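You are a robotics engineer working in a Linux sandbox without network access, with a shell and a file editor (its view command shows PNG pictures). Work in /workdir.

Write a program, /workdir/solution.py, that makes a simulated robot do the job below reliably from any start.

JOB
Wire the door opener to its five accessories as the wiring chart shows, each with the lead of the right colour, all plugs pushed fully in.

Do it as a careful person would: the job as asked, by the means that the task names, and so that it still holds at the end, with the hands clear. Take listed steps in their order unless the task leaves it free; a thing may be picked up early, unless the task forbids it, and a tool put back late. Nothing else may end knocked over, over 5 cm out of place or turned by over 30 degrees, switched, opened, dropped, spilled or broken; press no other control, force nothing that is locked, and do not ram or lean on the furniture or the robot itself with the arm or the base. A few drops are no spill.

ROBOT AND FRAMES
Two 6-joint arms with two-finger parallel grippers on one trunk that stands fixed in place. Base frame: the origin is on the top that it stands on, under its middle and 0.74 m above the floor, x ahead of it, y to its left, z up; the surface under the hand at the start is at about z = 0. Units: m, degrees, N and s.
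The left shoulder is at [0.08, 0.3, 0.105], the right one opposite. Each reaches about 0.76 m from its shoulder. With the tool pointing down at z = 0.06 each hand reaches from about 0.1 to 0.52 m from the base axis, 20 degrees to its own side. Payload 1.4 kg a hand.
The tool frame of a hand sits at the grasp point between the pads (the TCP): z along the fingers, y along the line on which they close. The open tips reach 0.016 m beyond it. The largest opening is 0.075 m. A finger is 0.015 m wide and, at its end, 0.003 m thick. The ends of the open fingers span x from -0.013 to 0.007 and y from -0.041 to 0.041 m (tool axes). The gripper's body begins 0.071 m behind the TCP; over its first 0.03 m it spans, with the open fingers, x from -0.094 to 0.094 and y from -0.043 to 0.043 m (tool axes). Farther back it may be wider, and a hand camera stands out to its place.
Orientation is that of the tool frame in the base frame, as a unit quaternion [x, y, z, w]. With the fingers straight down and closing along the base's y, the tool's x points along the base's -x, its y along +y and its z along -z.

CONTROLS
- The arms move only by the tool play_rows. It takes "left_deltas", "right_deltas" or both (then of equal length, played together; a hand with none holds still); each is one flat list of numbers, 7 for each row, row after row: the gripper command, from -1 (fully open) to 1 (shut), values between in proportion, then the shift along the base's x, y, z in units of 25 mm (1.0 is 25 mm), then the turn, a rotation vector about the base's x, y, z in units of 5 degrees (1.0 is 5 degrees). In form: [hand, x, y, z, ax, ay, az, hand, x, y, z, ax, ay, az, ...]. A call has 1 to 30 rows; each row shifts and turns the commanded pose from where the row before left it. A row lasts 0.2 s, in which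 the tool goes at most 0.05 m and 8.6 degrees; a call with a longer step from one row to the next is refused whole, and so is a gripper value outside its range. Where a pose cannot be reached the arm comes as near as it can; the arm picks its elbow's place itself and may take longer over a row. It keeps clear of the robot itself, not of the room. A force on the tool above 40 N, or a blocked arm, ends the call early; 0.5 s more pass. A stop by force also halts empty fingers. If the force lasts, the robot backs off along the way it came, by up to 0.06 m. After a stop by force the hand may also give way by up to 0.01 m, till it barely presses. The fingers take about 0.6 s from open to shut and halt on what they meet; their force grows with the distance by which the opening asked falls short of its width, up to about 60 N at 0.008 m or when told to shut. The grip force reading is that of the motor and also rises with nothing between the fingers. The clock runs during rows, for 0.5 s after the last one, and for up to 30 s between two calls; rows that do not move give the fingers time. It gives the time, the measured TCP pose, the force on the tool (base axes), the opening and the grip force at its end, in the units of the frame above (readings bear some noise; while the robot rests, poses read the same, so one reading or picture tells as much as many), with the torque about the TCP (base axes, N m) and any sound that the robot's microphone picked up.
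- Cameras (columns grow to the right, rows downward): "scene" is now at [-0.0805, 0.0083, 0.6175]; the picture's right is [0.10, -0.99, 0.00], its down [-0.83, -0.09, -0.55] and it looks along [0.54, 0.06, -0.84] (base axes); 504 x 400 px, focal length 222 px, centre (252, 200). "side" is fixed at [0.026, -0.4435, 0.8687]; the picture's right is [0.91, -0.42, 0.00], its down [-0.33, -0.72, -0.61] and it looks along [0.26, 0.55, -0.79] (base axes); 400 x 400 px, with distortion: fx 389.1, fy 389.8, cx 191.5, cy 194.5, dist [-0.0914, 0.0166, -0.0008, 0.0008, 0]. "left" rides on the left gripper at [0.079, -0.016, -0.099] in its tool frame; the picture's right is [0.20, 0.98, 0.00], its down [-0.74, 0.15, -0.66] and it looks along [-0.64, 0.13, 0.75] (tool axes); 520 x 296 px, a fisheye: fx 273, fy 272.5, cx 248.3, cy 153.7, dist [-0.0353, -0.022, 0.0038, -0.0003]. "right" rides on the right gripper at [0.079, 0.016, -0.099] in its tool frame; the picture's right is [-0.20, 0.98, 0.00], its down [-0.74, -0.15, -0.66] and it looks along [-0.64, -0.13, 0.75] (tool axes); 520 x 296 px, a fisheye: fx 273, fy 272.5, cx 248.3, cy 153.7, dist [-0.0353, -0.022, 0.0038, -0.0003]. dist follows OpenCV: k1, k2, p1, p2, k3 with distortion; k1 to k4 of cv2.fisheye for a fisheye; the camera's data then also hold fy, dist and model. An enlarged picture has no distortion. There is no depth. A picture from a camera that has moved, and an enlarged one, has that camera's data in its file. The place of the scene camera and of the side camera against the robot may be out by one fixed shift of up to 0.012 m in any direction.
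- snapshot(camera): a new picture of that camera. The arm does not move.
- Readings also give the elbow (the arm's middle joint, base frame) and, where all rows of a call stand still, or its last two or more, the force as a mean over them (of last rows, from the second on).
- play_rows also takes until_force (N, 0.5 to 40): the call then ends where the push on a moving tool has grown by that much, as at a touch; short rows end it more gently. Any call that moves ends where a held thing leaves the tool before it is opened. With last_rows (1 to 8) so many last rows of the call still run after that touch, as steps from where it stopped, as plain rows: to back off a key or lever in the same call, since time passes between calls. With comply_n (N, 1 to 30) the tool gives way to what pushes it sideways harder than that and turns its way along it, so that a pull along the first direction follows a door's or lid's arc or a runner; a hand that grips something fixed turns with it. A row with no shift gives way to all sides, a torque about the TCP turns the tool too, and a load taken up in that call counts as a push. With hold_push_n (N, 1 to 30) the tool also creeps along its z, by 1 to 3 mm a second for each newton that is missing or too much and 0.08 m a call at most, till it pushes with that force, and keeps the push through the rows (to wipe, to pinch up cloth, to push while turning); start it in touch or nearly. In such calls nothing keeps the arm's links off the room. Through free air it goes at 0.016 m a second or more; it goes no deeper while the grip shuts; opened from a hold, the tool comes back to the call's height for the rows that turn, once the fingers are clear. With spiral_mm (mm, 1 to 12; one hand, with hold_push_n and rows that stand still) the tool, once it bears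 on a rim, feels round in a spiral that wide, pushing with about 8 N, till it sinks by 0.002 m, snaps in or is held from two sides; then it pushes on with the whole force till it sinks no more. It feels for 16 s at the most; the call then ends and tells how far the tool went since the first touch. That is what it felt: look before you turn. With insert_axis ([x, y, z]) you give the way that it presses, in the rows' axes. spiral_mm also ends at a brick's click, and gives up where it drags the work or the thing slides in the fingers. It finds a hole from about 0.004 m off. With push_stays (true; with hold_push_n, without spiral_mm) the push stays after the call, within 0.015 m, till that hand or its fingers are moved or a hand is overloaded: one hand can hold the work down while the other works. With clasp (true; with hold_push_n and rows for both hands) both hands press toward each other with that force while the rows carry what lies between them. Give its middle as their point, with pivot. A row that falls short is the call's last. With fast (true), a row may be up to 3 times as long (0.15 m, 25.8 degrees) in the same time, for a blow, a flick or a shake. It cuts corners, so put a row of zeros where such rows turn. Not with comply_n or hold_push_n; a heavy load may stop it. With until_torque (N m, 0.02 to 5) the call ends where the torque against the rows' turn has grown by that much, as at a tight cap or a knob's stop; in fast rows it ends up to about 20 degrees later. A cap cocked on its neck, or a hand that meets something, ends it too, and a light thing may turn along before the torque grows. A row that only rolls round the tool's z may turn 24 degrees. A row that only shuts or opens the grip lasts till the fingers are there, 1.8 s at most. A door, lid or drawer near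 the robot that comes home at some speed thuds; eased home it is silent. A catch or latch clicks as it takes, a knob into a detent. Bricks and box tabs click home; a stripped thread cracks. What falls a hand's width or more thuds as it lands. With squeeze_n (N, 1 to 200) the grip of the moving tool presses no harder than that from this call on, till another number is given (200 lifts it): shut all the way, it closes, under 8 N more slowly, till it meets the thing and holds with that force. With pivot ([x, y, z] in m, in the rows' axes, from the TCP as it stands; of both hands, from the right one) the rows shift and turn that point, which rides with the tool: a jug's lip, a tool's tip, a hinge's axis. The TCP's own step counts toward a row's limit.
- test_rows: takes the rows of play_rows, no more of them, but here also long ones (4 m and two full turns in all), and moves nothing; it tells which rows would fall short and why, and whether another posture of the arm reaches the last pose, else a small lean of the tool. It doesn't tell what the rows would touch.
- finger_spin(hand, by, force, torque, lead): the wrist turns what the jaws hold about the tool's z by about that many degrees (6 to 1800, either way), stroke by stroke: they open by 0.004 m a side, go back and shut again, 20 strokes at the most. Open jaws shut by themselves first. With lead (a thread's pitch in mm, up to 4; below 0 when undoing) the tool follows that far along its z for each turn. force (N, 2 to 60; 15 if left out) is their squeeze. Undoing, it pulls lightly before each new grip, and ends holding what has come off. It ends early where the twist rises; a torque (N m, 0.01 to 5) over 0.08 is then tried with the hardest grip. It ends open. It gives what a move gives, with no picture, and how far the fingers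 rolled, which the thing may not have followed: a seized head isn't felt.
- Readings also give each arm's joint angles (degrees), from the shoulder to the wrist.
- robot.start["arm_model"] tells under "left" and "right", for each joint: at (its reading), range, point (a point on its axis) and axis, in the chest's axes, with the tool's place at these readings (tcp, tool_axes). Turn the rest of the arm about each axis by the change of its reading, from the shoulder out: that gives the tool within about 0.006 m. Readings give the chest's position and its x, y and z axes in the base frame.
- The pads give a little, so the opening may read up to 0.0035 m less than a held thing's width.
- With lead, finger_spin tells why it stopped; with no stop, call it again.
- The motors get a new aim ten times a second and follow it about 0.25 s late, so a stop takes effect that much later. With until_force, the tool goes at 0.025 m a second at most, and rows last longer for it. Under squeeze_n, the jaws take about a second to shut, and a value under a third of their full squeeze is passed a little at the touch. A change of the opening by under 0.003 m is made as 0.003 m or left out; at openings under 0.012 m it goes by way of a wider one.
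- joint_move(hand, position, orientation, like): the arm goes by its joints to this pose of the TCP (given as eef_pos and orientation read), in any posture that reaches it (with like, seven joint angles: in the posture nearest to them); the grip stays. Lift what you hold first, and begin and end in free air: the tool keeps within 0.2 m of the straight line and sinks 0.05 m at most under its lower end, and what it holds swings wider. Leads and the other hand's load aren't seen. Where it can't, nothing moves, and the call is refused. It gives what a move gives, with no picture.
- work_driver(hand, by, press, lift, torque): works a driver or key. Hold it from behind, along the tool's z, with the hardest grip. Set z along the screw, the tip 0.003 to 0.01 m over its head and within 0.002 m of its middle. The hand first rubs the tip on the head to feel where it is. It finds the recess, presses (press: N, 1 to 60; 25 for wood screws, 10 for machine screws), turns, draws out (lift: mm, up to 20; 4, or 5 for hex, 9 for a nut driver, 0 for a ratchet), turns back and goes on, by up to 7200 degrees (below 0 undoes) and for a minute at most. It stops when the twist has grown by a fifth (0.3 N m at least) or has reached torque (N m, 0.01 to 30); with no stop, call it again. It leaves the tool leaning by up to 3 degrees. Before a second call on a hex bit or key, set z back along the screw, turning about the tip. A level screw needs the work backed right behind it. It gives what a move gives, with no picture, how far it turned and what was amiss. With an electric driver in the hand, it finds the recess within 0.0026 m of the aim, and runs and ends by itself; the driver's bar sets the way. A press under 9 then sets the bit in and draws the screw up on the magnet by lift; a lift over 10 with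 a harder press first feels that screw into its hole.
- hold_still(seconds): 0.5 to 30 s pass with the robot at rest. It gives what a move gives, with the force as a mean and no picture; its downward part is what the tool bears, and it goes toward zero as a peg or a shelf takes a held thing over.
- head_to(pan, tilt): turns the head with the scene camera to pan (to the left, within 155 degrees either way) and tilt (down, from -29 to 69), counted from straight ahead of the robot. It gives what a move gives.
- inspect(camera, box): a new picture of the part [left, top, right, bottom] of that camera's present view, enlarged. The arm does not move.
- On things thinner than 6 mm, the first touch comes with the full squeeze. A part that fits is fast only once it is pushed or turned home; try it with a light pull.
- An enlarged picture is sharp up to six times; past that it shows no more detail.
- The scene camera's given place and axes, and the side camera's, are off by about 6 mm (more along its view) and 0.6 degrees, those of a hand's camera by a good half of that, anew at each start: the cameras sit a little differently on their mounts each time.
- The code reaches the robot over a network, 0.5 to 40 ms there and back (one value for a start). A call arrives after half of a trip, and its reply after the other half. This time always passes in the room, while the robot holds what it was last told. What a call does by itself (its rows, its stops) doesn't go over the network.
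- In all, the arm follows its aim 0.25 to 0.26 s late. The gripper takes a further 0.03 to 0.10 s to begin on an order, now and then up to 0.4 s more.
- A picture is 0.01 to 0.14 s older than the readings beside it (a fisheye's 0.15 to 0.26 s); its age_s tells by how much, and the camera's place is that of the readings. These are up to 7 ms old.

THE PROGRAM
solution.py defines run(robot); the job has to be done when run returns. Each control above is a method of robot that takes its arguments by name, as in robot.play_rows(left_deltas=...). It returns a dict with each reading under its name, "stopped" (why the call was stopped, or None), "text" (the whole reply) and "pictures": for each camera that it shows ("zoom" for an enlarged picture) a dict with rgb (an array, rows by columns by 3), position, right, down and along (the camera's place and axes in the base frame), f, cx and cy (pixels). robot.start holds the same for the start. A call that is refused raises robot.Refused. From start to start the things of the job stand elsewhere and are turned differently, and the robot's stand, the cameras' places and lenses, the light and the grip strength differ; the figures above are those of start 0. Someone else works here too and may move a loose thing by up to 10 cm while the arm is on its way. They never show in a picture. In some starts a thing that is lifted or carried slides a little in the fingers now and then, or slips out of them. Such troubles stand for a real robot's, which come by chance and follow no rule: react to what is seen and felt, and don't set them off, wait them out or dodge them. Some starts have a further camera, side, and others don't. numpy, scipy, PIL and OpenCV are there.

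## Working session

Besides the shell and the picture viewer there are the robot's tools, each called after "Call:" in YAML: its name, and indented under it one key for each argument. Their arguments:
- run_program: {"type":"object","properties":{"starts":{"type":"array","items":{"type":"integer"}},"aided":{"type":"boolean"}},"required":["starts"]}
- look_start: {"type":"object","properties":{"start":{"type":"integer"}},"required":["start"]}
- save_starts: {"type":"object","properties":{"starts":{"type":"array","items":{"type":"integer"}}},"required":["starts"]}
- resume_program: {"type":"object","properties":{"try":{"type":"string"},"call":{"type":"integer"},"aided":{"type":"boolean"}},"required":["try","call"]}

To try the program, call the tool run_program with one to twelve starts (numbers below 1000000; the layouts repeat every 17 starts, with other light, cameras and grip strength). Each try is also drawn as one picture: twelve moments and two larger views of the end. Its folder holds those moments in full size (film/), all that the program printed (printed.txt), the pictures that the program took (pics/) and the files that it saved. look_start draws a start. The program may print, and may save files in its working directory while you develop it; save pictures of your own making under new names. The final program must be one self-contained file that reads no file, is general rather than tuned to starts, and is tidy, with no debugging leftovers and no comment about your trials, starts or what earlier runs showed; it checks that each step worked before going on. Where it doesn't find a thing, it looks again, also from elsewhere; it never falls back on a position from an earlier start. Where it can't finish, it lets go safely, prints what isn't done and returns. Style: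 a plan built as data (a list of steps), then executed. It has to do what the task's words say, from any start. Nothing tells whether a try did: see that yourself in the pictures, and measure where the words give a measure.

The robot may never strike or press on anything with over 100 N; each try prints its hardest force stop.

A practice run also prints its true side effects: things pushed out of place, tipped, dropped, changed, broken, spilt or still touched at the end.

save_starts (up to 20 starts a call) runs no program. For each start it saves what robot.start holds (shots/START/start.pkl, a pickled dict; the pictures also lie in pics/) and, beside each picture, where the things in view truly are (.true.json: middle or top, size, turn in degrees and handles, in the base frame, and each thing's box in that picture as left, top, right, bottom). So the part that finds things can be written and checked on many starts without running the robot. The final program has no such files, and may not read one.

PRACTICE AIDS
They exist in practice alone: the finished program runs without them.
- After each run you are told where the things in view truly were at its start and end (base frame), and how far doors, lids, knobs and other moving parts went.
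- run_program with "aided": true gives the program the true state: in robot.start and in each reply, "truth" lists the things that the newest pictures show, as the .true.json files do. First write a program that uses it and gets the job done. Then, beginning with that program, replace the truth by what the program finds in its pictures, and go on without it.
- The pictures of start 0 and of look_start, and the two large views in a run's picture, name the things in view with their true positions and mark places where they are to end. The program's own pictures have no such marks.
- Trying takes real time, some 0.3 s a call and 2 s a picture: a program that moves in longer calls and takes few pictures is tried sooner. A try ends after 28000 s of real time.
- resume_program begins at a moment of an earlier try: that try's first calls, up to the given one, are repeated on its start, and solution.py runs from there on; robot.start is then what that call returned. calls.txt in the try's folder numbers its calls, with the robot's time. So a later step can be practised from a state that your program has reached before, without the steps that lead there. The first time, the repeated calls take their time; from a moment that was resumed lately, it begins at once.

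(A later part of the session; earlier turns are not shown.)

```bash
cd /workdir && cat src/e_bench.py; cat e19.py
```

```text
# ---------------------------------------------------------------- the bench, by the head camera

SOCKET_HEIGHT = 0.045
SEAT = HALF_LENGTH + 0.001              # how far a seated plug's centre stands out of its socket
CABLE_LENGTH = 0.32
LYING, HANGING = 0.004, 0.036           # the height of a loose cable, and of one plugged in at both ends
HEAD_POSES = [(0, 50), (20, 56), (-20, 56), (0, 42)]
DEVICE_TILES = [np.array([0.34, y, 0.0]) for y in (0.42, 0.14, -0.14, -0.42)]
TABLE_TILES = [tile - [0.045, 0, 0] for tile in DEVICE_TILES] + [np.array([0.1, y, 0.0]) for y in (0.14, -0.14)]
CORNER_TILES = [np.array([0.1, y, 0.0]) for y in (0.42, -0.42)]
MAP_CORNER, MAP_PIXEL = np.array([0.0, -0.6, 0.0]), 0.002
MAP_GRID = MAP_CORNER + np.dstack(np.meshgrid(np.arange(260), np.arange(600), [0])) * MAP_PIXEL

Lead = collections.namedtuple("Lead", "colour sockets")     # the left socket comes first
Plug = collections.namedtuple("Plug", "centre axes")


def on_map(image, points):
    return sample(image, (points - MAP_CORNER)[..., :2] / MAP_PIXEL)


def bulge(span):
    """How far a cable bows out between plugs that are this far apart."""
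    return np.sqrt(over(2 * (CABLE_LENGTH / np.pi) ** 2 - (span / 2) ** 2))


def courses(points, other):
    """Roughly how a cable would lie from a plug at each of these points towards its other plug."""
    angles = np.linspace(0, 0.85 * np.pi, 60)[:, None]
    chords = points[:, None] + (other - points)[:, None] * (1 - np.cos(angles)) / 2
    return chords - heading(0) * (HALF_LENGTH + BOOT + bulge(distance(points, other))[:, None, None] * np.sin(angles))


def pieces_of(mask):
    """The connected pieces of a mask, numbered from 1, without mere specks."""
    _, pieces, sizes, _ = cv2.connectedComponentsWithStats(np.uint8(mask))
    return np.float32(pieces * (sizes[pieces, cv2.CC_STAT_AREA] >= 10))


def distinct(found, apart):
    """The best of (score, point, ...) findings that lie together."""
    found = sorted(found, key=lambda f: -f[0])
    return [f for i, f in enumerate(found) if all(distance(f[1], g[1]) > apart for g in found[:i])]


class Bench:
    """The chart, the row of devices with their sockets, and the leads on the table before them."""

    def __init__(self, robot):
        self.robot = robot
        self.head_poses = itertools.cycle(HEAD_POSES)
        self.whole = self.tint = self.origin = self.axes = self.span = None
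        self.chart, self.leads, self.sockets = [], [], {}
        self.loose = {}                             # colour: its plugs on the table, from left to right
        self.gaps = {}                              # colour: a map of the distance to that lead
        self.pieces = {}                            # colour: a map of the pieces in which that lead shows
        self.above = {}                             # lead: the leads that it passes under
        self.standing, self.empty = set(), set()    # sockets that show their plug, or their bare ring

    def turn_head(self):
        """Look from the next of the head's poses."""
        pan, tilt = next(self.head_poses)
        self.robot.head_to(pan=pan, tilt=tilt)
        self.whole = View(self.robot.snapshot(camera="scene")["pictures"]["scene"])
        table = np.array(list(itertools.product(np.linspace(0.15, 0.38, 20), np.linspace(-0.25, 0.25, 30), [0])))
        tint = np.median(sample(self.whole.image, self.whole.project(table)), 0)
        self.tint = tint / tint.mean()

    def look(self, point, half):
        whole = self.whole
        depth = (point - whole.position) @ whole.axes[:, 2]
        reach = whole.size / 2 * np.clip(2 * half * whole.focal[0] / depth / whole.size[0], 1 / 6, 1)
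        uv = np.clip(whole.project(point), reach, whole.size - reach)
        box = [int(round(x)) for x in np.r_[uv - reach, uv + reach]]
        view = View(self.robot.inspect(camera="scene", box=box)["pictures"]["zoom"])
        keep(view, "scene")  #DBG
        return view

    def search(self, attempt, what):
        """Try to find something from each of the head's poses."""
        for _ in HEAD_POSES:
            if self.whole is not None and attempt():
                return
            self.turn_head()
        if not attempt():
            raise Trouble(f"could not find {what}")

    def read_chart(self):
        numbers = chart_numbers(self.whole)
        if numbers is None:
            numbers = chart_numbers(self.look(CHART_FOOT + CHART_AXES[:, 2] * 0.18, 0.45))
        if numbers is not None:
            view = self.look(numbers.mean(0) - CHART_AXES[:, 1] * 0.16, 0.27)
            closer = chart_numbers(view)
            self.chart = read_chart(view, numbers if closer is None else closer, self.tint) or []
        return bool(self.chart)

    def find_sockets(self):
        """Find the opener's ports, numbered from the left, and name the other sockets by their labels."""
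        rings = []
        for tile in DEVICE_TILES:
            view = self.look(tile, 0.21)
            origin = np.array([0.43, tile[1], SOCKET_HEIGHT])
            for score, point in find_rings(view, origin, np.eye(3), (-0.22, 0.22), (-0.09, 0.09)):
                uv = view.project(point)
                off_centre = abs(uv[0] / view.size[0] - 0.5)
                if score > 0.85 and off_centre < 0.42:
                    rings.append((score - 0.1 * off_centre, view.hit(uv, UP * SOCKET_HEIGHT), view))
        rings = distinct(rings, 0.008)
        points = np.array([ring[1] for ring in rings])
        run = evenly_spaced(points, PORTS, (0.036, 0.044))
        if run is None:
            return False
        ports = sorted(points[run], key=lambda p: -p[1])
        self.origin = np.mean(ports, 0) * [1, 1, 0]
        self.axes = rot(UP * (yaw_of(ports[0] - ports[-1]) - np.pi / 2))
        others = [ring for i, ring in enumerate(rings) if i not in run and abs(self.local(ring[1])[0]) < 0.012]
        if len(others) < len(ACCESSORIES):
            return False
        scores = np.array([label_scores(view, point, self.axes) for _, point, view in others])
        chosen, names = linear_sum_assignment(scores, maximize=True)
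        if scores[chosen, names].min() < 0.7:
            return False
        self.sockets = {f"port {n + 1}": point for n, point in enumerate(ports)}
        self.sockets.update({ACCESSORIES[n]: others[i][1] for i, n in zip(chosen, names)})
        along = [self.local(point)[1] for point in self.sockets.values()]
        self.span = (min(along) - 0.047, max(along) + 0.037)
        self.leads = [Lead(colour, tuple(sorted([f"port {port}", accessory], key=lambda n: -self.sockets[n][1])))
                      for port, colour, accessory in self.chart]
        return True

    def local(self, points):
        """Depth behind the devices' faces, place along their row, and height."""
        return (points - self.origin) @ self.axes

    def seat(self, name):
        return self.sockets[name] - self.axes[:, 0] * SEAT

    def on_open_table(self, points, clear=0.005):
        depth, along, _ = np.moveaxis(self.local(points), -1, 0)
        at_devices = (depth > -clear) & (along > self.span[0] - 0.02) & (along < self.span[1] + 0.02)
        return ~at_devices & (np.abs(points[..., 1]) < 0.57) & (points[..., 0] > 0) & (points[..., 0] < 0.52)

    def scan(self):
        """Map the leads, and find which plugs lie loose and which stand in their sockets."""
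        views = []
        for tiles in (TABLE_TILES, CORNER_TILES):
            views += [(self.look(tile, 0.21), tile) for tile in tiles]
            self.empty = {name for name in self.sockets if any(self.shows_ring(view, name) for view, _ in views)}
            for lead in self.leads:
                self.find_lead(lead, views)
            if all(self.accounted(lead) for lead in self.leads):
                break
        self.above = {lead: [other for other in self.others(lead) if self.lies_under(lead, other)]
                      for lead in self.leads}
        note("scan", *[f"{o.colour[0]}/{l.colour[0]}" for l in self.leads for o in self.above[l]], sorted(self.standing), *[x for c, P in self.loose.items() for x in ["|", c] + [y for p in P for y in (p.centre[:2] * 1000, int(np.degrees(yaw_of(p.axes[:, 0]))))]])  #DBG

    def others(self, lead):
        return [other for other in self.leads if other is not lead]

    def accounted(self, lead):
        return len(self.loose[lead.colour]) + len(self.standing & set(lead.sockets)) == 2

    def shows_ring(self, view, name):
        socket = self.sockets[name]
        return view.inside(view.project(socket), 20) and any(
            score > 0.85 and distance(point, socket) < 0.01
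            for score, point in find_rings(view, socket, self.axes, (-0.02, 0.02), (-0.02, 0.02)))

    def shows_plug(self, view, likeness, name):
        top = [[[x, y + aside, HALF_WIDTH] for x in (-0.006, 0, 0.006) for y in (-0.003, 0.003)]
               for aside in (-0.004, 0, 0.004)]
        uv = view.project(self.seat(name) + np.array(top) @ self.axes.T)
        return name not in self.empty and view.inside(uv, 12).all() and sample(likeness, uv).mean(1).max() > 0.4

    def find_lead(self, lead, views):
        views = [(view, view.pixels_per_m(tile)) for view, tile in views]
        maps = [colour_map(view, lead.colour, self.tint, scale) for view, scale in views]
        standing = {name for name in lead.sockets
                    if any(self.shows_plug(view, likeness, name) for (view, _), likeness in zip(views, maps))}
        self.standing = self.standing - set(lead.sockets) | standing
        to_seat = np.min([np.ones(MAP_GRID.shape[:2])] + [distance(MAP_GRID, self.seat(n)) for n in standing], 0)
        heights = np.maximum(HANGING if len(standing) == 2 else LYING, SOCKET_HEIGHT * ramp(to_seat, 0.18, 0.07))
        eye = self.whole.position
        behind = eye + (MAP_GRID - eye * [1, 1, 0]) * (eye[2] / (eye[2] - heights))[..., None]
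        levels = MAP_GRID + np.array([heights, np.full_like(heights, LYING)])[..., None] * UP
        (cable, flat), found = np.zeros(levels.shape[:-1], bool), []

        def lies_loose(point):
            raised = point + (eye - point) * SOCKET_HEIGHT / eye[2]
            return self.on_open_table(point) and all(distance(raised, self.seat(name)) > 0.02 for name in standing)

        for (view, scale), likeness in zip(views, maps):
            for mask, uv in zip((cable, flat), view.project(levels)):
                mask |= (sample(likeness, uv) > 0.4) & view.inside(uv)
            if len(standing) < 2:
                found += find_plugs(view, likeness, scale, lies_loose)
        plugs = [Plug(centre, axes) for _, centre, axes in distinct(found, 0.02)[:2 - len(standing)]]
        leftward = np.cross(UP, sum((plug.axes[:, 0] for plug in plugs), 0.4 * heading(0)))
        self.loose[lead.colour] = sorted(plugs, key=lambda plug: -plug.centre @ leftward)
        self.pieces[lead.colour] = pieces_of(flat & self.on_open_table(MAP_GRID))
        bare = (pieces_of(cable & self.on_open_table(behind)) == 0) & (to_seat > SOCKET_HEIGHT + 0.002)
        self.gaps[lead.colour] = cv2.distanceTransform(np.uint8(bare), cv2.DIST_L2, 5) * MAP_PIXEL

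    def gap_to(self, leads, points):
        """How far points are, seen from above, from the nearest of these leads."""
        return np.min([np.ones(points.shape[:-1])] + [on_map(self.gaps[lead.colour], points) for lead in leads], 0)

    def lies_under(self, lower, upper):
        """Whether one lead passes under another: then it shows in pieces that join up only by way of that one."""
        pieces, step = self.pieces[lower.colour], np.ones((3, 3))
        cover = cv2.dilate(self.pieces[upper.colour], step) > 0
        highest, lowest = pieces, np.where(pieces > 0, pieces, np.inf)
        for _ in range(14):
            highest = np.where(cover, cv2.dilate(highest, step), highest)
            lowest = np.where(cover, cv2.erode(lowest, step), lowest)
        return bool(np.any(highest > lowest))

    def extent(self, lead):
        """The places of a lead's left and right sockets along the row."""
        return [self.local(self.sockets[name])[1] for name in lead.sockets]

    def apart(self, lead, other):
        """Whether two leads will hang side by side without crossing."""
        lefts, rights = zip(self.extent(lead), self.extent(other))
        return max(rights) > min(lefts)

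    def under_arch(self, leads, points, margin):
        """Which points lie within the loops that these leads make once both their ends are plugged in."""
        depth, along, _ = np.moveaxis(self.local(points), -1, 0)
        inside = np.zeros(depth.shape, bool)
        for lead in leads:
            left, right = self.extent(lead)
            half = (left - right) / 2
            out = over(-depth - SEAT - HALF_LENGTH - BOOT) / (bulge(left - right) + margin)
            inside |= (np.abs(along - right - half) / (half + margin)) ** 2.5 + out ** 2.5 < 1
        return inside

    def trace(self, colour, plug):
        """Poses along the cable behind a loose plug, as far as it can be followed, hidden stretches aside."""
        yaw, point = yaw_of(plug.axes[:, 0]), plug.centre - plug.axes[:, 0] * HALF_LENGTH
        turns, poses = deg(np.arange(-30, 31, 5)), []
        for _ in range(20):
            ways = np.array([heading(yaw + turn) for turn in turns])
            probes = point - ways[:, None] * np.array([[8], [12], [16], [20], [26], [34], [42], [50]]) / 1000
            gaps = np.minimum(on_map(self.gaps[colour], probes), 0.006).mean(1) + 0.0005 * np.abs(turns)
            if gaps.min() > 0.0056:
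                break
            yaw, point = yaw + turns[gaps.argmin()], point - ways[gaps.argmin()] * 0.01
            if on_map(self.gaps[colour], point) < 0.003:
                poses.append(Plug(point, rot(UP * yaw)))
        return poses
from t16 import *
def stand_out(b,view,name,colour):
    depths=np.arange(-0.016,0.004,0.0002)
    top=np.array([[[x,y,HALF_WIDTH] for x in depths] for y in (-0.003,-0.0015,0,0.0015,0.003)])
    profile=(sample(view.image,view.project(b.sockets[name]+top@b.axes.T)).mean(0)/b.tint)
    own=profile[:20].mean(0)
    if MODE=='a':
        d=distance(profile,own); return -depths[np.argmax(d>0.5*d.max())],0
    if colour!='white': profile=profile-profile.mean(1,keepdims=True)
    own=profile[:20].mean(0)
    d=distance(profile,own); return -depths[np.argmax(d>0.45*np.linalg.norm(own)*(0.5 if colour=='white' else 1))],0
MODE=sys.argv.pop(1)
for run in sorted(sum([glob.glob('runs/'+p+'*') for p in sys.argv[1:]],[])):
    run=run[5:]
    st,calls,V=load(run); d,scans=scans_of(run); b=bench_of(d); tiles=[v for v in V if v.tag=='scene'][-6:]
    if distance(tiles[0].position,d[0].position)>0.003: print('head moved',end=' ')
    col={n:l.colour for l in b.leads for n in l.sockets}; R=[]
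    for name in sorted(col,key=lambda n:-b.sockets[n][1]):
        p=b.sockets[name]; v=min(tiles,key=lambda v:np.abs(v.project(p)/v.size-0.5).max())
        R.append(stand_out(b,v,name,col[name]))
    R=np.array(R); m=np.median(R[:,0]); print(run,'%.1f'%(m*1000),' '.join('%4.1f'%x for x in (R[:,0]-m)*1000))
```

```bash
cd /workdir && cat src/a_geom.py src/b_arm.py src/z_dev.py mk.sh
```

```text
import collections
import contextlib
import functools
import itertools

import cv2
import numpy as np
from scipy.optimize import linear_sum_assignment
from scipy.spatial.transform import Rotation

UP = np.array([0.0, 0.0, 1.0])
deg = np.radians


# ---------------------------------------------------------------- geometry

def rot(vector):
    return cv2.Rodrigues(np.asarray(vector, float))[0]


def rotvec(matrix):
    return Rotation.from_matrix(matrix).as_rotvec()


def unit(v):
    return v / np.linalg.norm(v, axis=-1, keepdims=True)


def distance(a, b):
    return np.linalg.norm(a - b, axis=-1)


def over(x):
    return np.maximum(x, 0)


def heading(yaw):
    return np.array([np.cos(yaw), np.sin(yaw), 0.0])


def yaw_of(v):
    return np.arctan2(v[1], v[0])


def wrap(angle):
    return (angle + np.pi) % (2 * np.pi) - np.pi


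def leaning(lean):
    """Tool axes with the fingers pointing down and, by `lean`, along +x."""
    return rot([0, -lean, 0]) @ np.diag([-1.0, 1.0, -1.0])


def sample(image, uv):
    """Bilinear samples of an image at the pixels uv (any shape, last axis 2)."""
    flat = np.float32(uv).reshape(-1, np.atleast_2d(uv).shape[-2], 2)
    values = cv2.remap(image, flat, None, cv2.INTER_LINEAR, borderMode=cv2.BORDER_REPLICATE)
    return values.reshape(uv.shape[:-1] + image.shape[2:])


class View:
    """A picture with its camera, placed at (position, axes) if these are given."""

    def __init__(self, picture, position=None, axes=None):
        self.image = picture["rgb"].astype(np.float32)
        self.size = np.array(self.image.shape[1::-1])
        given = np.array([picture["right"], picture["down"], picture["along"]]).T
        self.position = np.array(picture["position"] if position is None else position, float)
        self.axes = Rotation.from_matrix(given).as_matrix() if axes is None else axes
        self.focal = np.array([picture["f"], picture.get("fy", picture["f"])])
        self.centre = np.array([picture["cx"], picture["cy"]]) - 0.5
        self.fisheye = np.array(picture["dist"]) if picture.get("model") == "fisheye" else None

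    def _bend(self, angle):
        return np.polyval(np.r_[self.fisheye[::-1], 1.0], angle * angle)

    def project(self, points):
        v = (np.asarray(points) - self.position) @ self.axes
        if self.fisheye is None:
            return v[..., :2] / np.maximum(v[..., 2:], 1e-4) * self.focal + self.centre
        r = np.linalg.norm(v[..., :2], axis=-1, keepdims=True) + 1e-12
        angle = np.minimum(np.arctan2(r, v[..., 2:]), 1.5)
        return v[..., :2] / r * angle * self._bend(angle) * self.focal + self.centre

    def rays(self, uv):
        m = (np.asarray(uv, float) - self.centre) / self.focal
        if self.fisheye is None:
            return unit(np.concatenate([m, np.ones_like(m[..., :1])], -1)) @ self.axes.T
        r = np.linalg.norm(m, axis=-1, keepdims=True) + 1e-12
        angle = r
        for _ in range(12):
            angle = r / self._bend(angle)
        return np.concatenate([m / r * np.sin(angle), np.cos(angle)], -1) @ self.axes.T

    def hit(self, uv, point, normal=UP):
        """Where the rays through these pixels meet a plane."""
        rays = self.rays(uv)
        return self.position + rays * (((point - self.position) @ normal) / (rays @ normal))[..., None]

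    def inside(self, uv, margin=0):
        return np.all((uv >= margin) & (uv <= self.size - 1 - margin), axis=-1)

    def pixels_per_m(self, point):
        return self.focal[0] / np.linalg.norm(point - self.position)


def covered(view, solids, margin=0.0005):
    """A test for which points fall, in this view, on the picture of these convex solids."""
    mask = np.zeros(view.image.shape[:2], np.uint8)
    for solid in solids:
        cv2.fillConvexPoly(mask, np.int32(cv2.convexHull(np.float32(view.project(solid)))), 1)
    width = int(2 * margin * view.pixels_per_m(solids[0][0])) | 1
    mask = cv2.dilate(mask, np.ones((width, width)))
    return lambda points: sample(mask, view.project(points)) > 0


def flatten(view, origin, axes, across, up, pixel):
    """A square-on picture of the plane through origin (axes: into it, leftward, up), as read from the front."""
    u, v = np.meshgrid(np.arange(across[1], across[0], -pixel), np.arange(up[1], up[0], -pixel))
    points = origin + u[..., None] * axes[:, 1] + v[..., None] * axes[:, 2]
    image = cv2.GaussianBlur(view.image, (0, 0), max(0.3, 0.4 * pixel * view.pixels_per_m(origin)))
    return sample(image, view.project(points)), points

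# ---------------------------------------------------------------- arms

JOINTS = [0, 1, 3, 4, 5, 6]
STIFFNESS = np.array([80.0, 80.0, 80.0, 10.0, 10.0, 10.0])    # N m / rad
FRICTION_LAG = deg([0.35, 0.9, 0.85, 0.62, 0.38, 0.43])        # how far a joint trails its aim
WRIST_TORQUE = 4.8                                             # N m that the wrist can bear
FULL_OPENING = 0.075
FINGERTIP = np.array([0.0058, 0.0, 0.016])                     # the fingers' ends, in the tool frame
FINGER = np.array([[[6, 0, 16], [4, 3, 16], [-13, 0, 8], [7, 0.7, -8], [-23, 0, -8], [4, 8, -8]],
                   [[7, 4, -50], [-48, 3, -50], [4, 28, -50], [7, 0.7, -8], [-23, 0, -8], [4, 8, -8]]]) / 1000
FOLDED = deg([-62, 156])                                       # shoulder and elbow, before the arm meets itself
RAISED = deg([0, 15, 75, 65, 90, 0])
PARKED = deg([-85, 15, 75, 60, 90, 0])


class Trouble(Exception):
    """A step did not work out."""


class Arm:
    """One arm, steered joint by joint so that friction and sag can be made up for."""

    def __init__(self, robot, side):
        self.robot, self.side = robot, side
        start = robot.start
        model = start["arm_model"][side]
        chest = np.array(start["chest position"])
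        self.zero = deg(np.array(model["at"])[JOINTS])
        self.limits = deg(np.array(model["range"])[JOINTS])
        self.points = np.array(model["point"])[JOINTS] + chest
        self.joint_axes = unit(np.array(model["axis"])[JOINTS])
        self.tcp0 = np.array(model["tcp"]) + chest
        self.axes0 = Rotation.from_matrix(np.array(model["tool_axes"]).T).as_matrix()
        self.lens = View(start["pictures"][side])
        self.camera_at = self.axes0.T @ (self.lens.position - self.tcp0)
        self.camera_axes = self.axes0.T @ self.lens.axes
        self.outward = 1.0 if side == "left" else -1.0
        self.peek = np.array([-0.026, -0.005 * self.outward, -0.004])   # a pin here leaves its socket in view
        self.tint = np.ones(3)
        self.grip = -1.0
        self.snapped = False
        self.read(start)
        self.aim = self.q.copy()
        self.lag = np.array([-FRICTION_LAG, FRICTION_LAG])

    @property
    def parked(self):
        return np.abs(self.q - PARKED).max() < deg(8)

    def forward(self, q):
        """Tool position, tool axes and Jacobian at these joint angles."""
        turn, shift, axes, points = np.eye(3), np.zeros(3), [], []
        for point, axis, angle in zip(self.points, self.joint_axes, q - self.zero):
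            axes.append(turn @ axis)
            points.append(turn @ point + shift)
            step = rot(axis * angle)
            shift = shift + turn @ (point - step @ point)
            turn = turn @ step
        tcp = turn @ self.tcp0 + shift
        axes = np.array(axes)
        return tcp, turn @ self.axes0, np.vstack([np.cross(axes, tcp - np.array(points)).T, axes.T])

    def inverse(self, position, axes, q):
        """Joint angles near q that give this pose, or None."""
        q = q.copy()
        for _ in range(40):
            p, r, jacobian = self.forward(q)
            error = np.r_[position - p, rotvec(axes @ r.T)]
            if np.abs(error).max() < 1e-6:
                return q
            step = np.linalg.solve(jacobian.T @ jacobian + 1e-5 * np.eye(6), jacobian.T @ error)
            q += step * min(1.0, 0.35 / np.abs(step).max())
        return None

    def solve(self, position, axes):
        """A comfortable posture for this pose, or None."""
        wrist = position - 0.2 * axes[:, 2] - self.points[0]
        q = self.inverse(position, axes, np.r_[-self.outward * yaw_of(wrist), deg([10, 110, 40, 90, 0])])
        if q is None:
            return None
        q[5] = wrap(q[5])
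        return q if self.margin(q) > deg(5) else None

    def margin(self, q):
        """The least angle by which a joint could still turn on."""
        return min((q - self.limits[:, 0]).min(), (self.limits[:, 1] - q).min(),
                   q[1] - FOLDED[0] + deg(5), FOLDED[1] + deg(5) - q[2], q[2] - deg(30))

    def raised(self, q, height):
        """The posture straight above this one. Near the arm's foot, and far out, the hand has to swing for it."""
        position, axes, _ = self.forward(q)
        rise = UP * over(height - position[2])
        options = (self.inverse(position + rise, rot(np.cross(UP, axes[:, 2]) * share) @ axes, q)
                   for share in (0, 0.35, 0.7, 1.0, 1.5))
        options = itertools.chain(options, [self.shifted(q, rise)])
        return next((above for above in options if above is not None and self.margin(above) > deg(4)), q)

    def shifted(self, q, shift, point=np.zeros(3)):
        """Joint angles that shift a point of the tool while the slack wrist joints stay put."""
        q = q.copy()
        p, r, _ = self.forward(q)
        goal = p + r @ point + shift
        for _ in range(6):
            p, r, jacobian = self.forward(q)
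            lever = jacobian[:3, :3] + np.cross(jacobian[3:, :3].T, r @ point).T
            q[:3] += np.linalg.solve(lever, goal - p - r @ point)
        return q

    def read(self, reply):
        q = deg(np.array(reply[self.side + "_joint angles"])[JOINTS])
        p, _, jacobian = self.forward(q)
        gain = jacobian[:3].T @ np.linalg.inv(jacobian[:3] @ jacobian[:3].T + 0.003 * np.eye(3))
        self.q = q + gain @ (np.array(reply[self.side + "_eef_pos"]) - p)
        self.position, self.axes, self.jacobian = self.forward(self.q)
        self.gap = reply[self.side + "_finger_gap"]
        self.snapped |= "snap" in reply.get("text", "")
        self.force = np.array(reply[self.side + "_ft_force"])  #DBG
        self.reply = reply  #DBG

    def steps(self, aims):
        """The shifts and turns, in the units of the rows, that lead through these joint aims."""
        poses = [self.forward(q)[:2] for q in [self.aim, *aims]]
        return [np.r_[(p1 - p0) / 0.025, rotvec(r1 @ r0.T) / deg(5)] for (p0, r0), (p1, r1) in zip(poses, poses[1:])]

    def send(self, control, steps):
        try:
            return control(**{self.side + "_deltas": [float(x) for step in steps for x in (self.grip, *step)]})
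        except self.robot.Refused as refusal:
            raise Trouble(f"a move of the {self.side} arm was refused: {refusal}") from refusal

    def admits(self, path):
        """Whether the arm would get along this joint path without meeting itself. Nothing moves."""
        picked = np.array(path)[np.unique(np.linspace(0, len(path) - 1, 30).round().astype(int))]
        return "would fall short" not in self.send(self.robot.test_rows, self.steps(picked))["text"]

    def play(self, aims, still=1):
        """Run through these joint aims, one row each. False if the arm was stopped."""
        rows = []
        for step in self.steps(aims):
            parts = int(max(np.linalg.norm(step[:3]) / 1.9, np.linalg.norm(step[3:]) / 1.65)) + 1
            rows += [step / parts] * parts
        rows += [np.zeros(6)] * still
        for first in range(0, len(rows), 30):
            reply = self.send(self.robot.play_rows, rows[first:first + 30])
            self.read(reply)
            if reply["stopped"] or "out of reach" in reply["text"]:
                note("STOP", self.side, reply["stopped"], self.position * 1000, self.force, "out of reach" in reply["text"])  #DBG
                self.aim = self.q.copy()
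                return False
        if len(aims):
            self.aim = aims[-1].copy()
        return True

    def jump(self, q):
        """Go to a posture by an absolute order, so that the aim is known exactly from here on."""
        position, axes, _ = self.forward(q)
        like = np.insert(np.degrees(q), 2, 0.0)
        with contextlib.suppress(self.robot.Refused):
            self.read(self.robot.joint_move(hand=self.side, position=position.tolist(), like=like.tolist(),
                                            orientation=Rotation.from_matrix(axes).as_quat().tolist()))
            self.aim = q.copy()
            self.lag = np.array([-FRICTION_LAG, FRICTION_LAG])
            note("jump", np.degrees(self.q - q))  #DBG

    def follow(self, path, still=1):
        """Move along a path of joint angles, leading each joint by its friction lag."""
        start, lead, anchor, aims = self.q.copy(), self.aim - self.q, self.q.copy(), []
        way = np.zeros(6, int)
        for q in path:
            moves = np.abs(q - anchor) > deg(0.04)
            way = np.where(moves, np.sign(q - anchor), way).astype(int)
            anchor = np.where(moves, q, anchor)
            lead = np.where(way > 0, self.lag[1], np.where(way < 0, self.lag[0], lead))
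            aims.append(anchor + lead)
        if not self.play(aims, still):
            return False
        for joint in np.nonzero(way)[0]:
            end = int(way[joint] > 0)
            change = np.clip(self.aim[joint] - self.q[joint] - self.lag[end, joint], -deg(0.4), deg(0.4))
            self.lag[end, joint] += 0.7 * change
            if abs(self.q[joint] - start[joint]) > deg(2):
                self.lag[1 - end, joint] += 0.35 * change
        self.lag = np.clip(self.lag, [-3 * FRICTION_LAG, -FRICTION_LAG], [FRICTION_LAG, 3 * FRICTION_LAG])
        return True

    def between(self, postures, step):
        """Joint path through these postures, in rows of about `step` metres."""
        if any(q is None for q in postures):
            raise Trouble(f"out of the {self.side} arm's reach")
        path = []
        for q0, q1 in zip([self.q] + postures, postures):
            (p0, r0, _), (p1, r1, _) = self.forward(q0), self.forward(q1)
            turn = max(np.abs(q1 - q0).max(), np.linalg.norm(rotvec(r1 @ r0.T)))
            rows = int(max(np.linalg.norm(p1 - p0) / step, turn / deg(6))) + 1
            path += list(np.linspace(q0, q1, rows + 1)[1:])
        return path

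    def move(self, path, still=2):
        within_limits = path is not None and min(map(self.margin, path)) > min(self.margin(self.q), 0) - deg(1)
        if not (within_limits and self.follow(path, still)):
            raise Trouble(f"the {self.side} arm could not make its move")

    def shift(self, shift, point=np.zeros(3), tolerance=0.0005, tries=3):
        """Shift a point of the tool by a small, exact amount."""
        goal = self.position + self.axes @ point + shift
        for _ in range(tries):
            self.move(self.between([self.shifted(self.q, shift, point)], 0.008), 1)
            shift = goal - self.position - self.axes @ point
            note("   shift left", shift * 1000)  #DBG
            if np.linalg.norm(shift) < tolerance:
                break

    def line(self, poses, q=None, step=0.03):
        """Joint path along straight lines through these poses, or None if out of reach."""
        q = self.q if q is None else q
        p0, r0, _ = self.forward(q)
        path = []
        for p1, r1 in poses:
            turn = rotvec(r1 @ r0.T)
            rows = int(max(np.linalg.norm(p1 - p0) / step, np.linalg.norm(turn) / deg(7))) + 1
            for t in np.arange(1, rows + 1) / rows:
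                q = self.inverse(p0 + (p1 - p0) * t, rot(turn * t) @ r0, q)
                if q is None or self.margin(q) < deg(2):
                    return None
                path.append(q)
            p0, r0 = p1, r1
        return path

    def push(self, rest, force, point):
        """Press a point of the tool with this force, by winding the soft joints up from the posture `rest`.

        Where the wrist would be overtaxed, a downward part takes the load off it."""
        _, axes, jacobian = self.forward(rest)
        lever = jacobian[:3] + np.cross(jacobian[3:].T, axes @ point).T
        excess = over(abs(lever[:, 3] @ force) - WRIST_TORQUE)
        force = force - UP * min(excess / abs(lever[2, 3]), 0.5 * np.linalg.norm(force))
        self.play(np.linspace(self.aim, rest + lever.T @ force / STIFFNESS, 4)[1:], 2)

    def holds_fast(self):
        """A light tug with the wrist: does what the fingers hold stay where it is?"""
        before = self.q.copy()
        self.play([before + deg([0, 0, 0, 2.5, 0, 0])], 2)
        moved = self.q[3] - before[3]
        note("   tug", np.degrees(self.q - before))  #DBG
        self.play([before], 0)
        return moved < deg(0.55)

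    def relax(self):
        """Stop pressing."""
        self.play(np.linspace(self.aim, self.q, 5)[1:], 1)
        self.play([self.q], 1)

    def fingers(self, gap, rows=3):
        """Ask for this opening; with no rows it is taken up during the next move."""
        self.grip = float(np.clip(1 - 2 * gap / FULL_OPENING, -1, 1))
        self.play([], rows)

    def finger_solids(self):
        return [self.position + (piece + [0, self.gap / 2, 0]) * [1, side, 1] @ self.axes.T
                for piece in FINGER for side in (-1, 1)]

    def look(self, points, half):
        """The hand camera's view of `half` metres around these points, in the arm's own reckoning."""
        lens, points = self.lens, np.atleast_2d(points)
        lens.position, lens.axes = self.position + self.axes @ self.camera_at, self.axes @ self.camera_axes
        uv = lens.project(points)
        reach = np.clip(np.ptp(uv, axis=0).max() / 2 + half * lens.pixels_per_m(points[0]), 44, 147)
        uv = np.clip((uv.min(0) + uv.max(0)) / 2, reach, lens.size - reach)
        reply = self.robot.inspect(camera=self.side, box=[int(round(x)) for x in np.r_[uv - reach, uv + reach]])
        self.snapped |= "snap" in reply["text"]
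        return View(reply["pictures"]["zoom"], lens.position, lens.axes)

import pickle, time
NOTES = []
VIEWS = []
def note(*a):
    NOTES.append(' '.join(np.array2string(x, precision=1, suppress_small=True, floatmode='fixed') if isinstance(x, np.ndarray) else ('%.2f' % x if isinstance(x, (float, np.floating)) else str(x)) for x in a))
def keep(view, tag='', **extra):
    note('  [view %d] %s' % (len(VIEWS), tag))
    VIEWS.append(dict(tag=tag, jpg=cv2.imencode('.jpg', np.uint8(view.image[:, :, ::-1]), [cv2.IMWRITE_JPEG_QUALITY, 97])[1], state={k: v for k, v in view.__dict__.items() if k != 'image'}, extra=extra))
def truth(colour):
    T=[t for t in REC.last.get('truth',[]) if t['name']==colour+' plug' and t['centre'][2]>0.03]
    return ' '.join('%d,%d,%d/%d/%d'%(*np.round(np.array(t['centre'])*1000),t['yaw']+90,t['tilt']-90) for t in T)
class Recorder:
    def __init__(self, robot):
        self.last = robot.start; self.time = 0.0
        self.robot, self.calls, self.start, self.Refused = robot, [], robot.start, robot.Refused
    def __getattr__(self, name):
        def call(**k):
            r = getattr(self.robot, name)(**k)
            if name == 'test_rows':
                if 'would fall short' in r['text']: note('   refused', r['text'][r['text'].index('would fall short'):][:110])
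                return r
            self.calls.append((name, k, {a: b for a, b in r.items() if a != 'pictures'}))
            self.last = r; self.time = r.get('time', self.time)
            if 'sound' in r.get('text', '') or 'heard' in r.get('text', ''):
                note('   SOUND', [l for l in r['text'].split('\n') if 'sound' in l or 'heard' in l])
            return r
        return call
_run = run
def run(robot):
    rec = Recorder(robot)
    global REC
    REC = rec
    try:
        _run(rec)
    except Exception:
        import traceback
        note(traceback.format_exc()); print(traceback.format_exc()[-600:])
    finally:
        open('notes.txt', 'w').write('\n'.join(NOTES) + '\n')
        pickle.dump((robot.start, rec.calls, VIEWS), open('log.pkl', 'wb'))
#!/bin/bash
cd /workdir; cat src/[a-w]_*.py "$@" src/z_dev.py > solution.py; python3 -m py_compile solution.py
```

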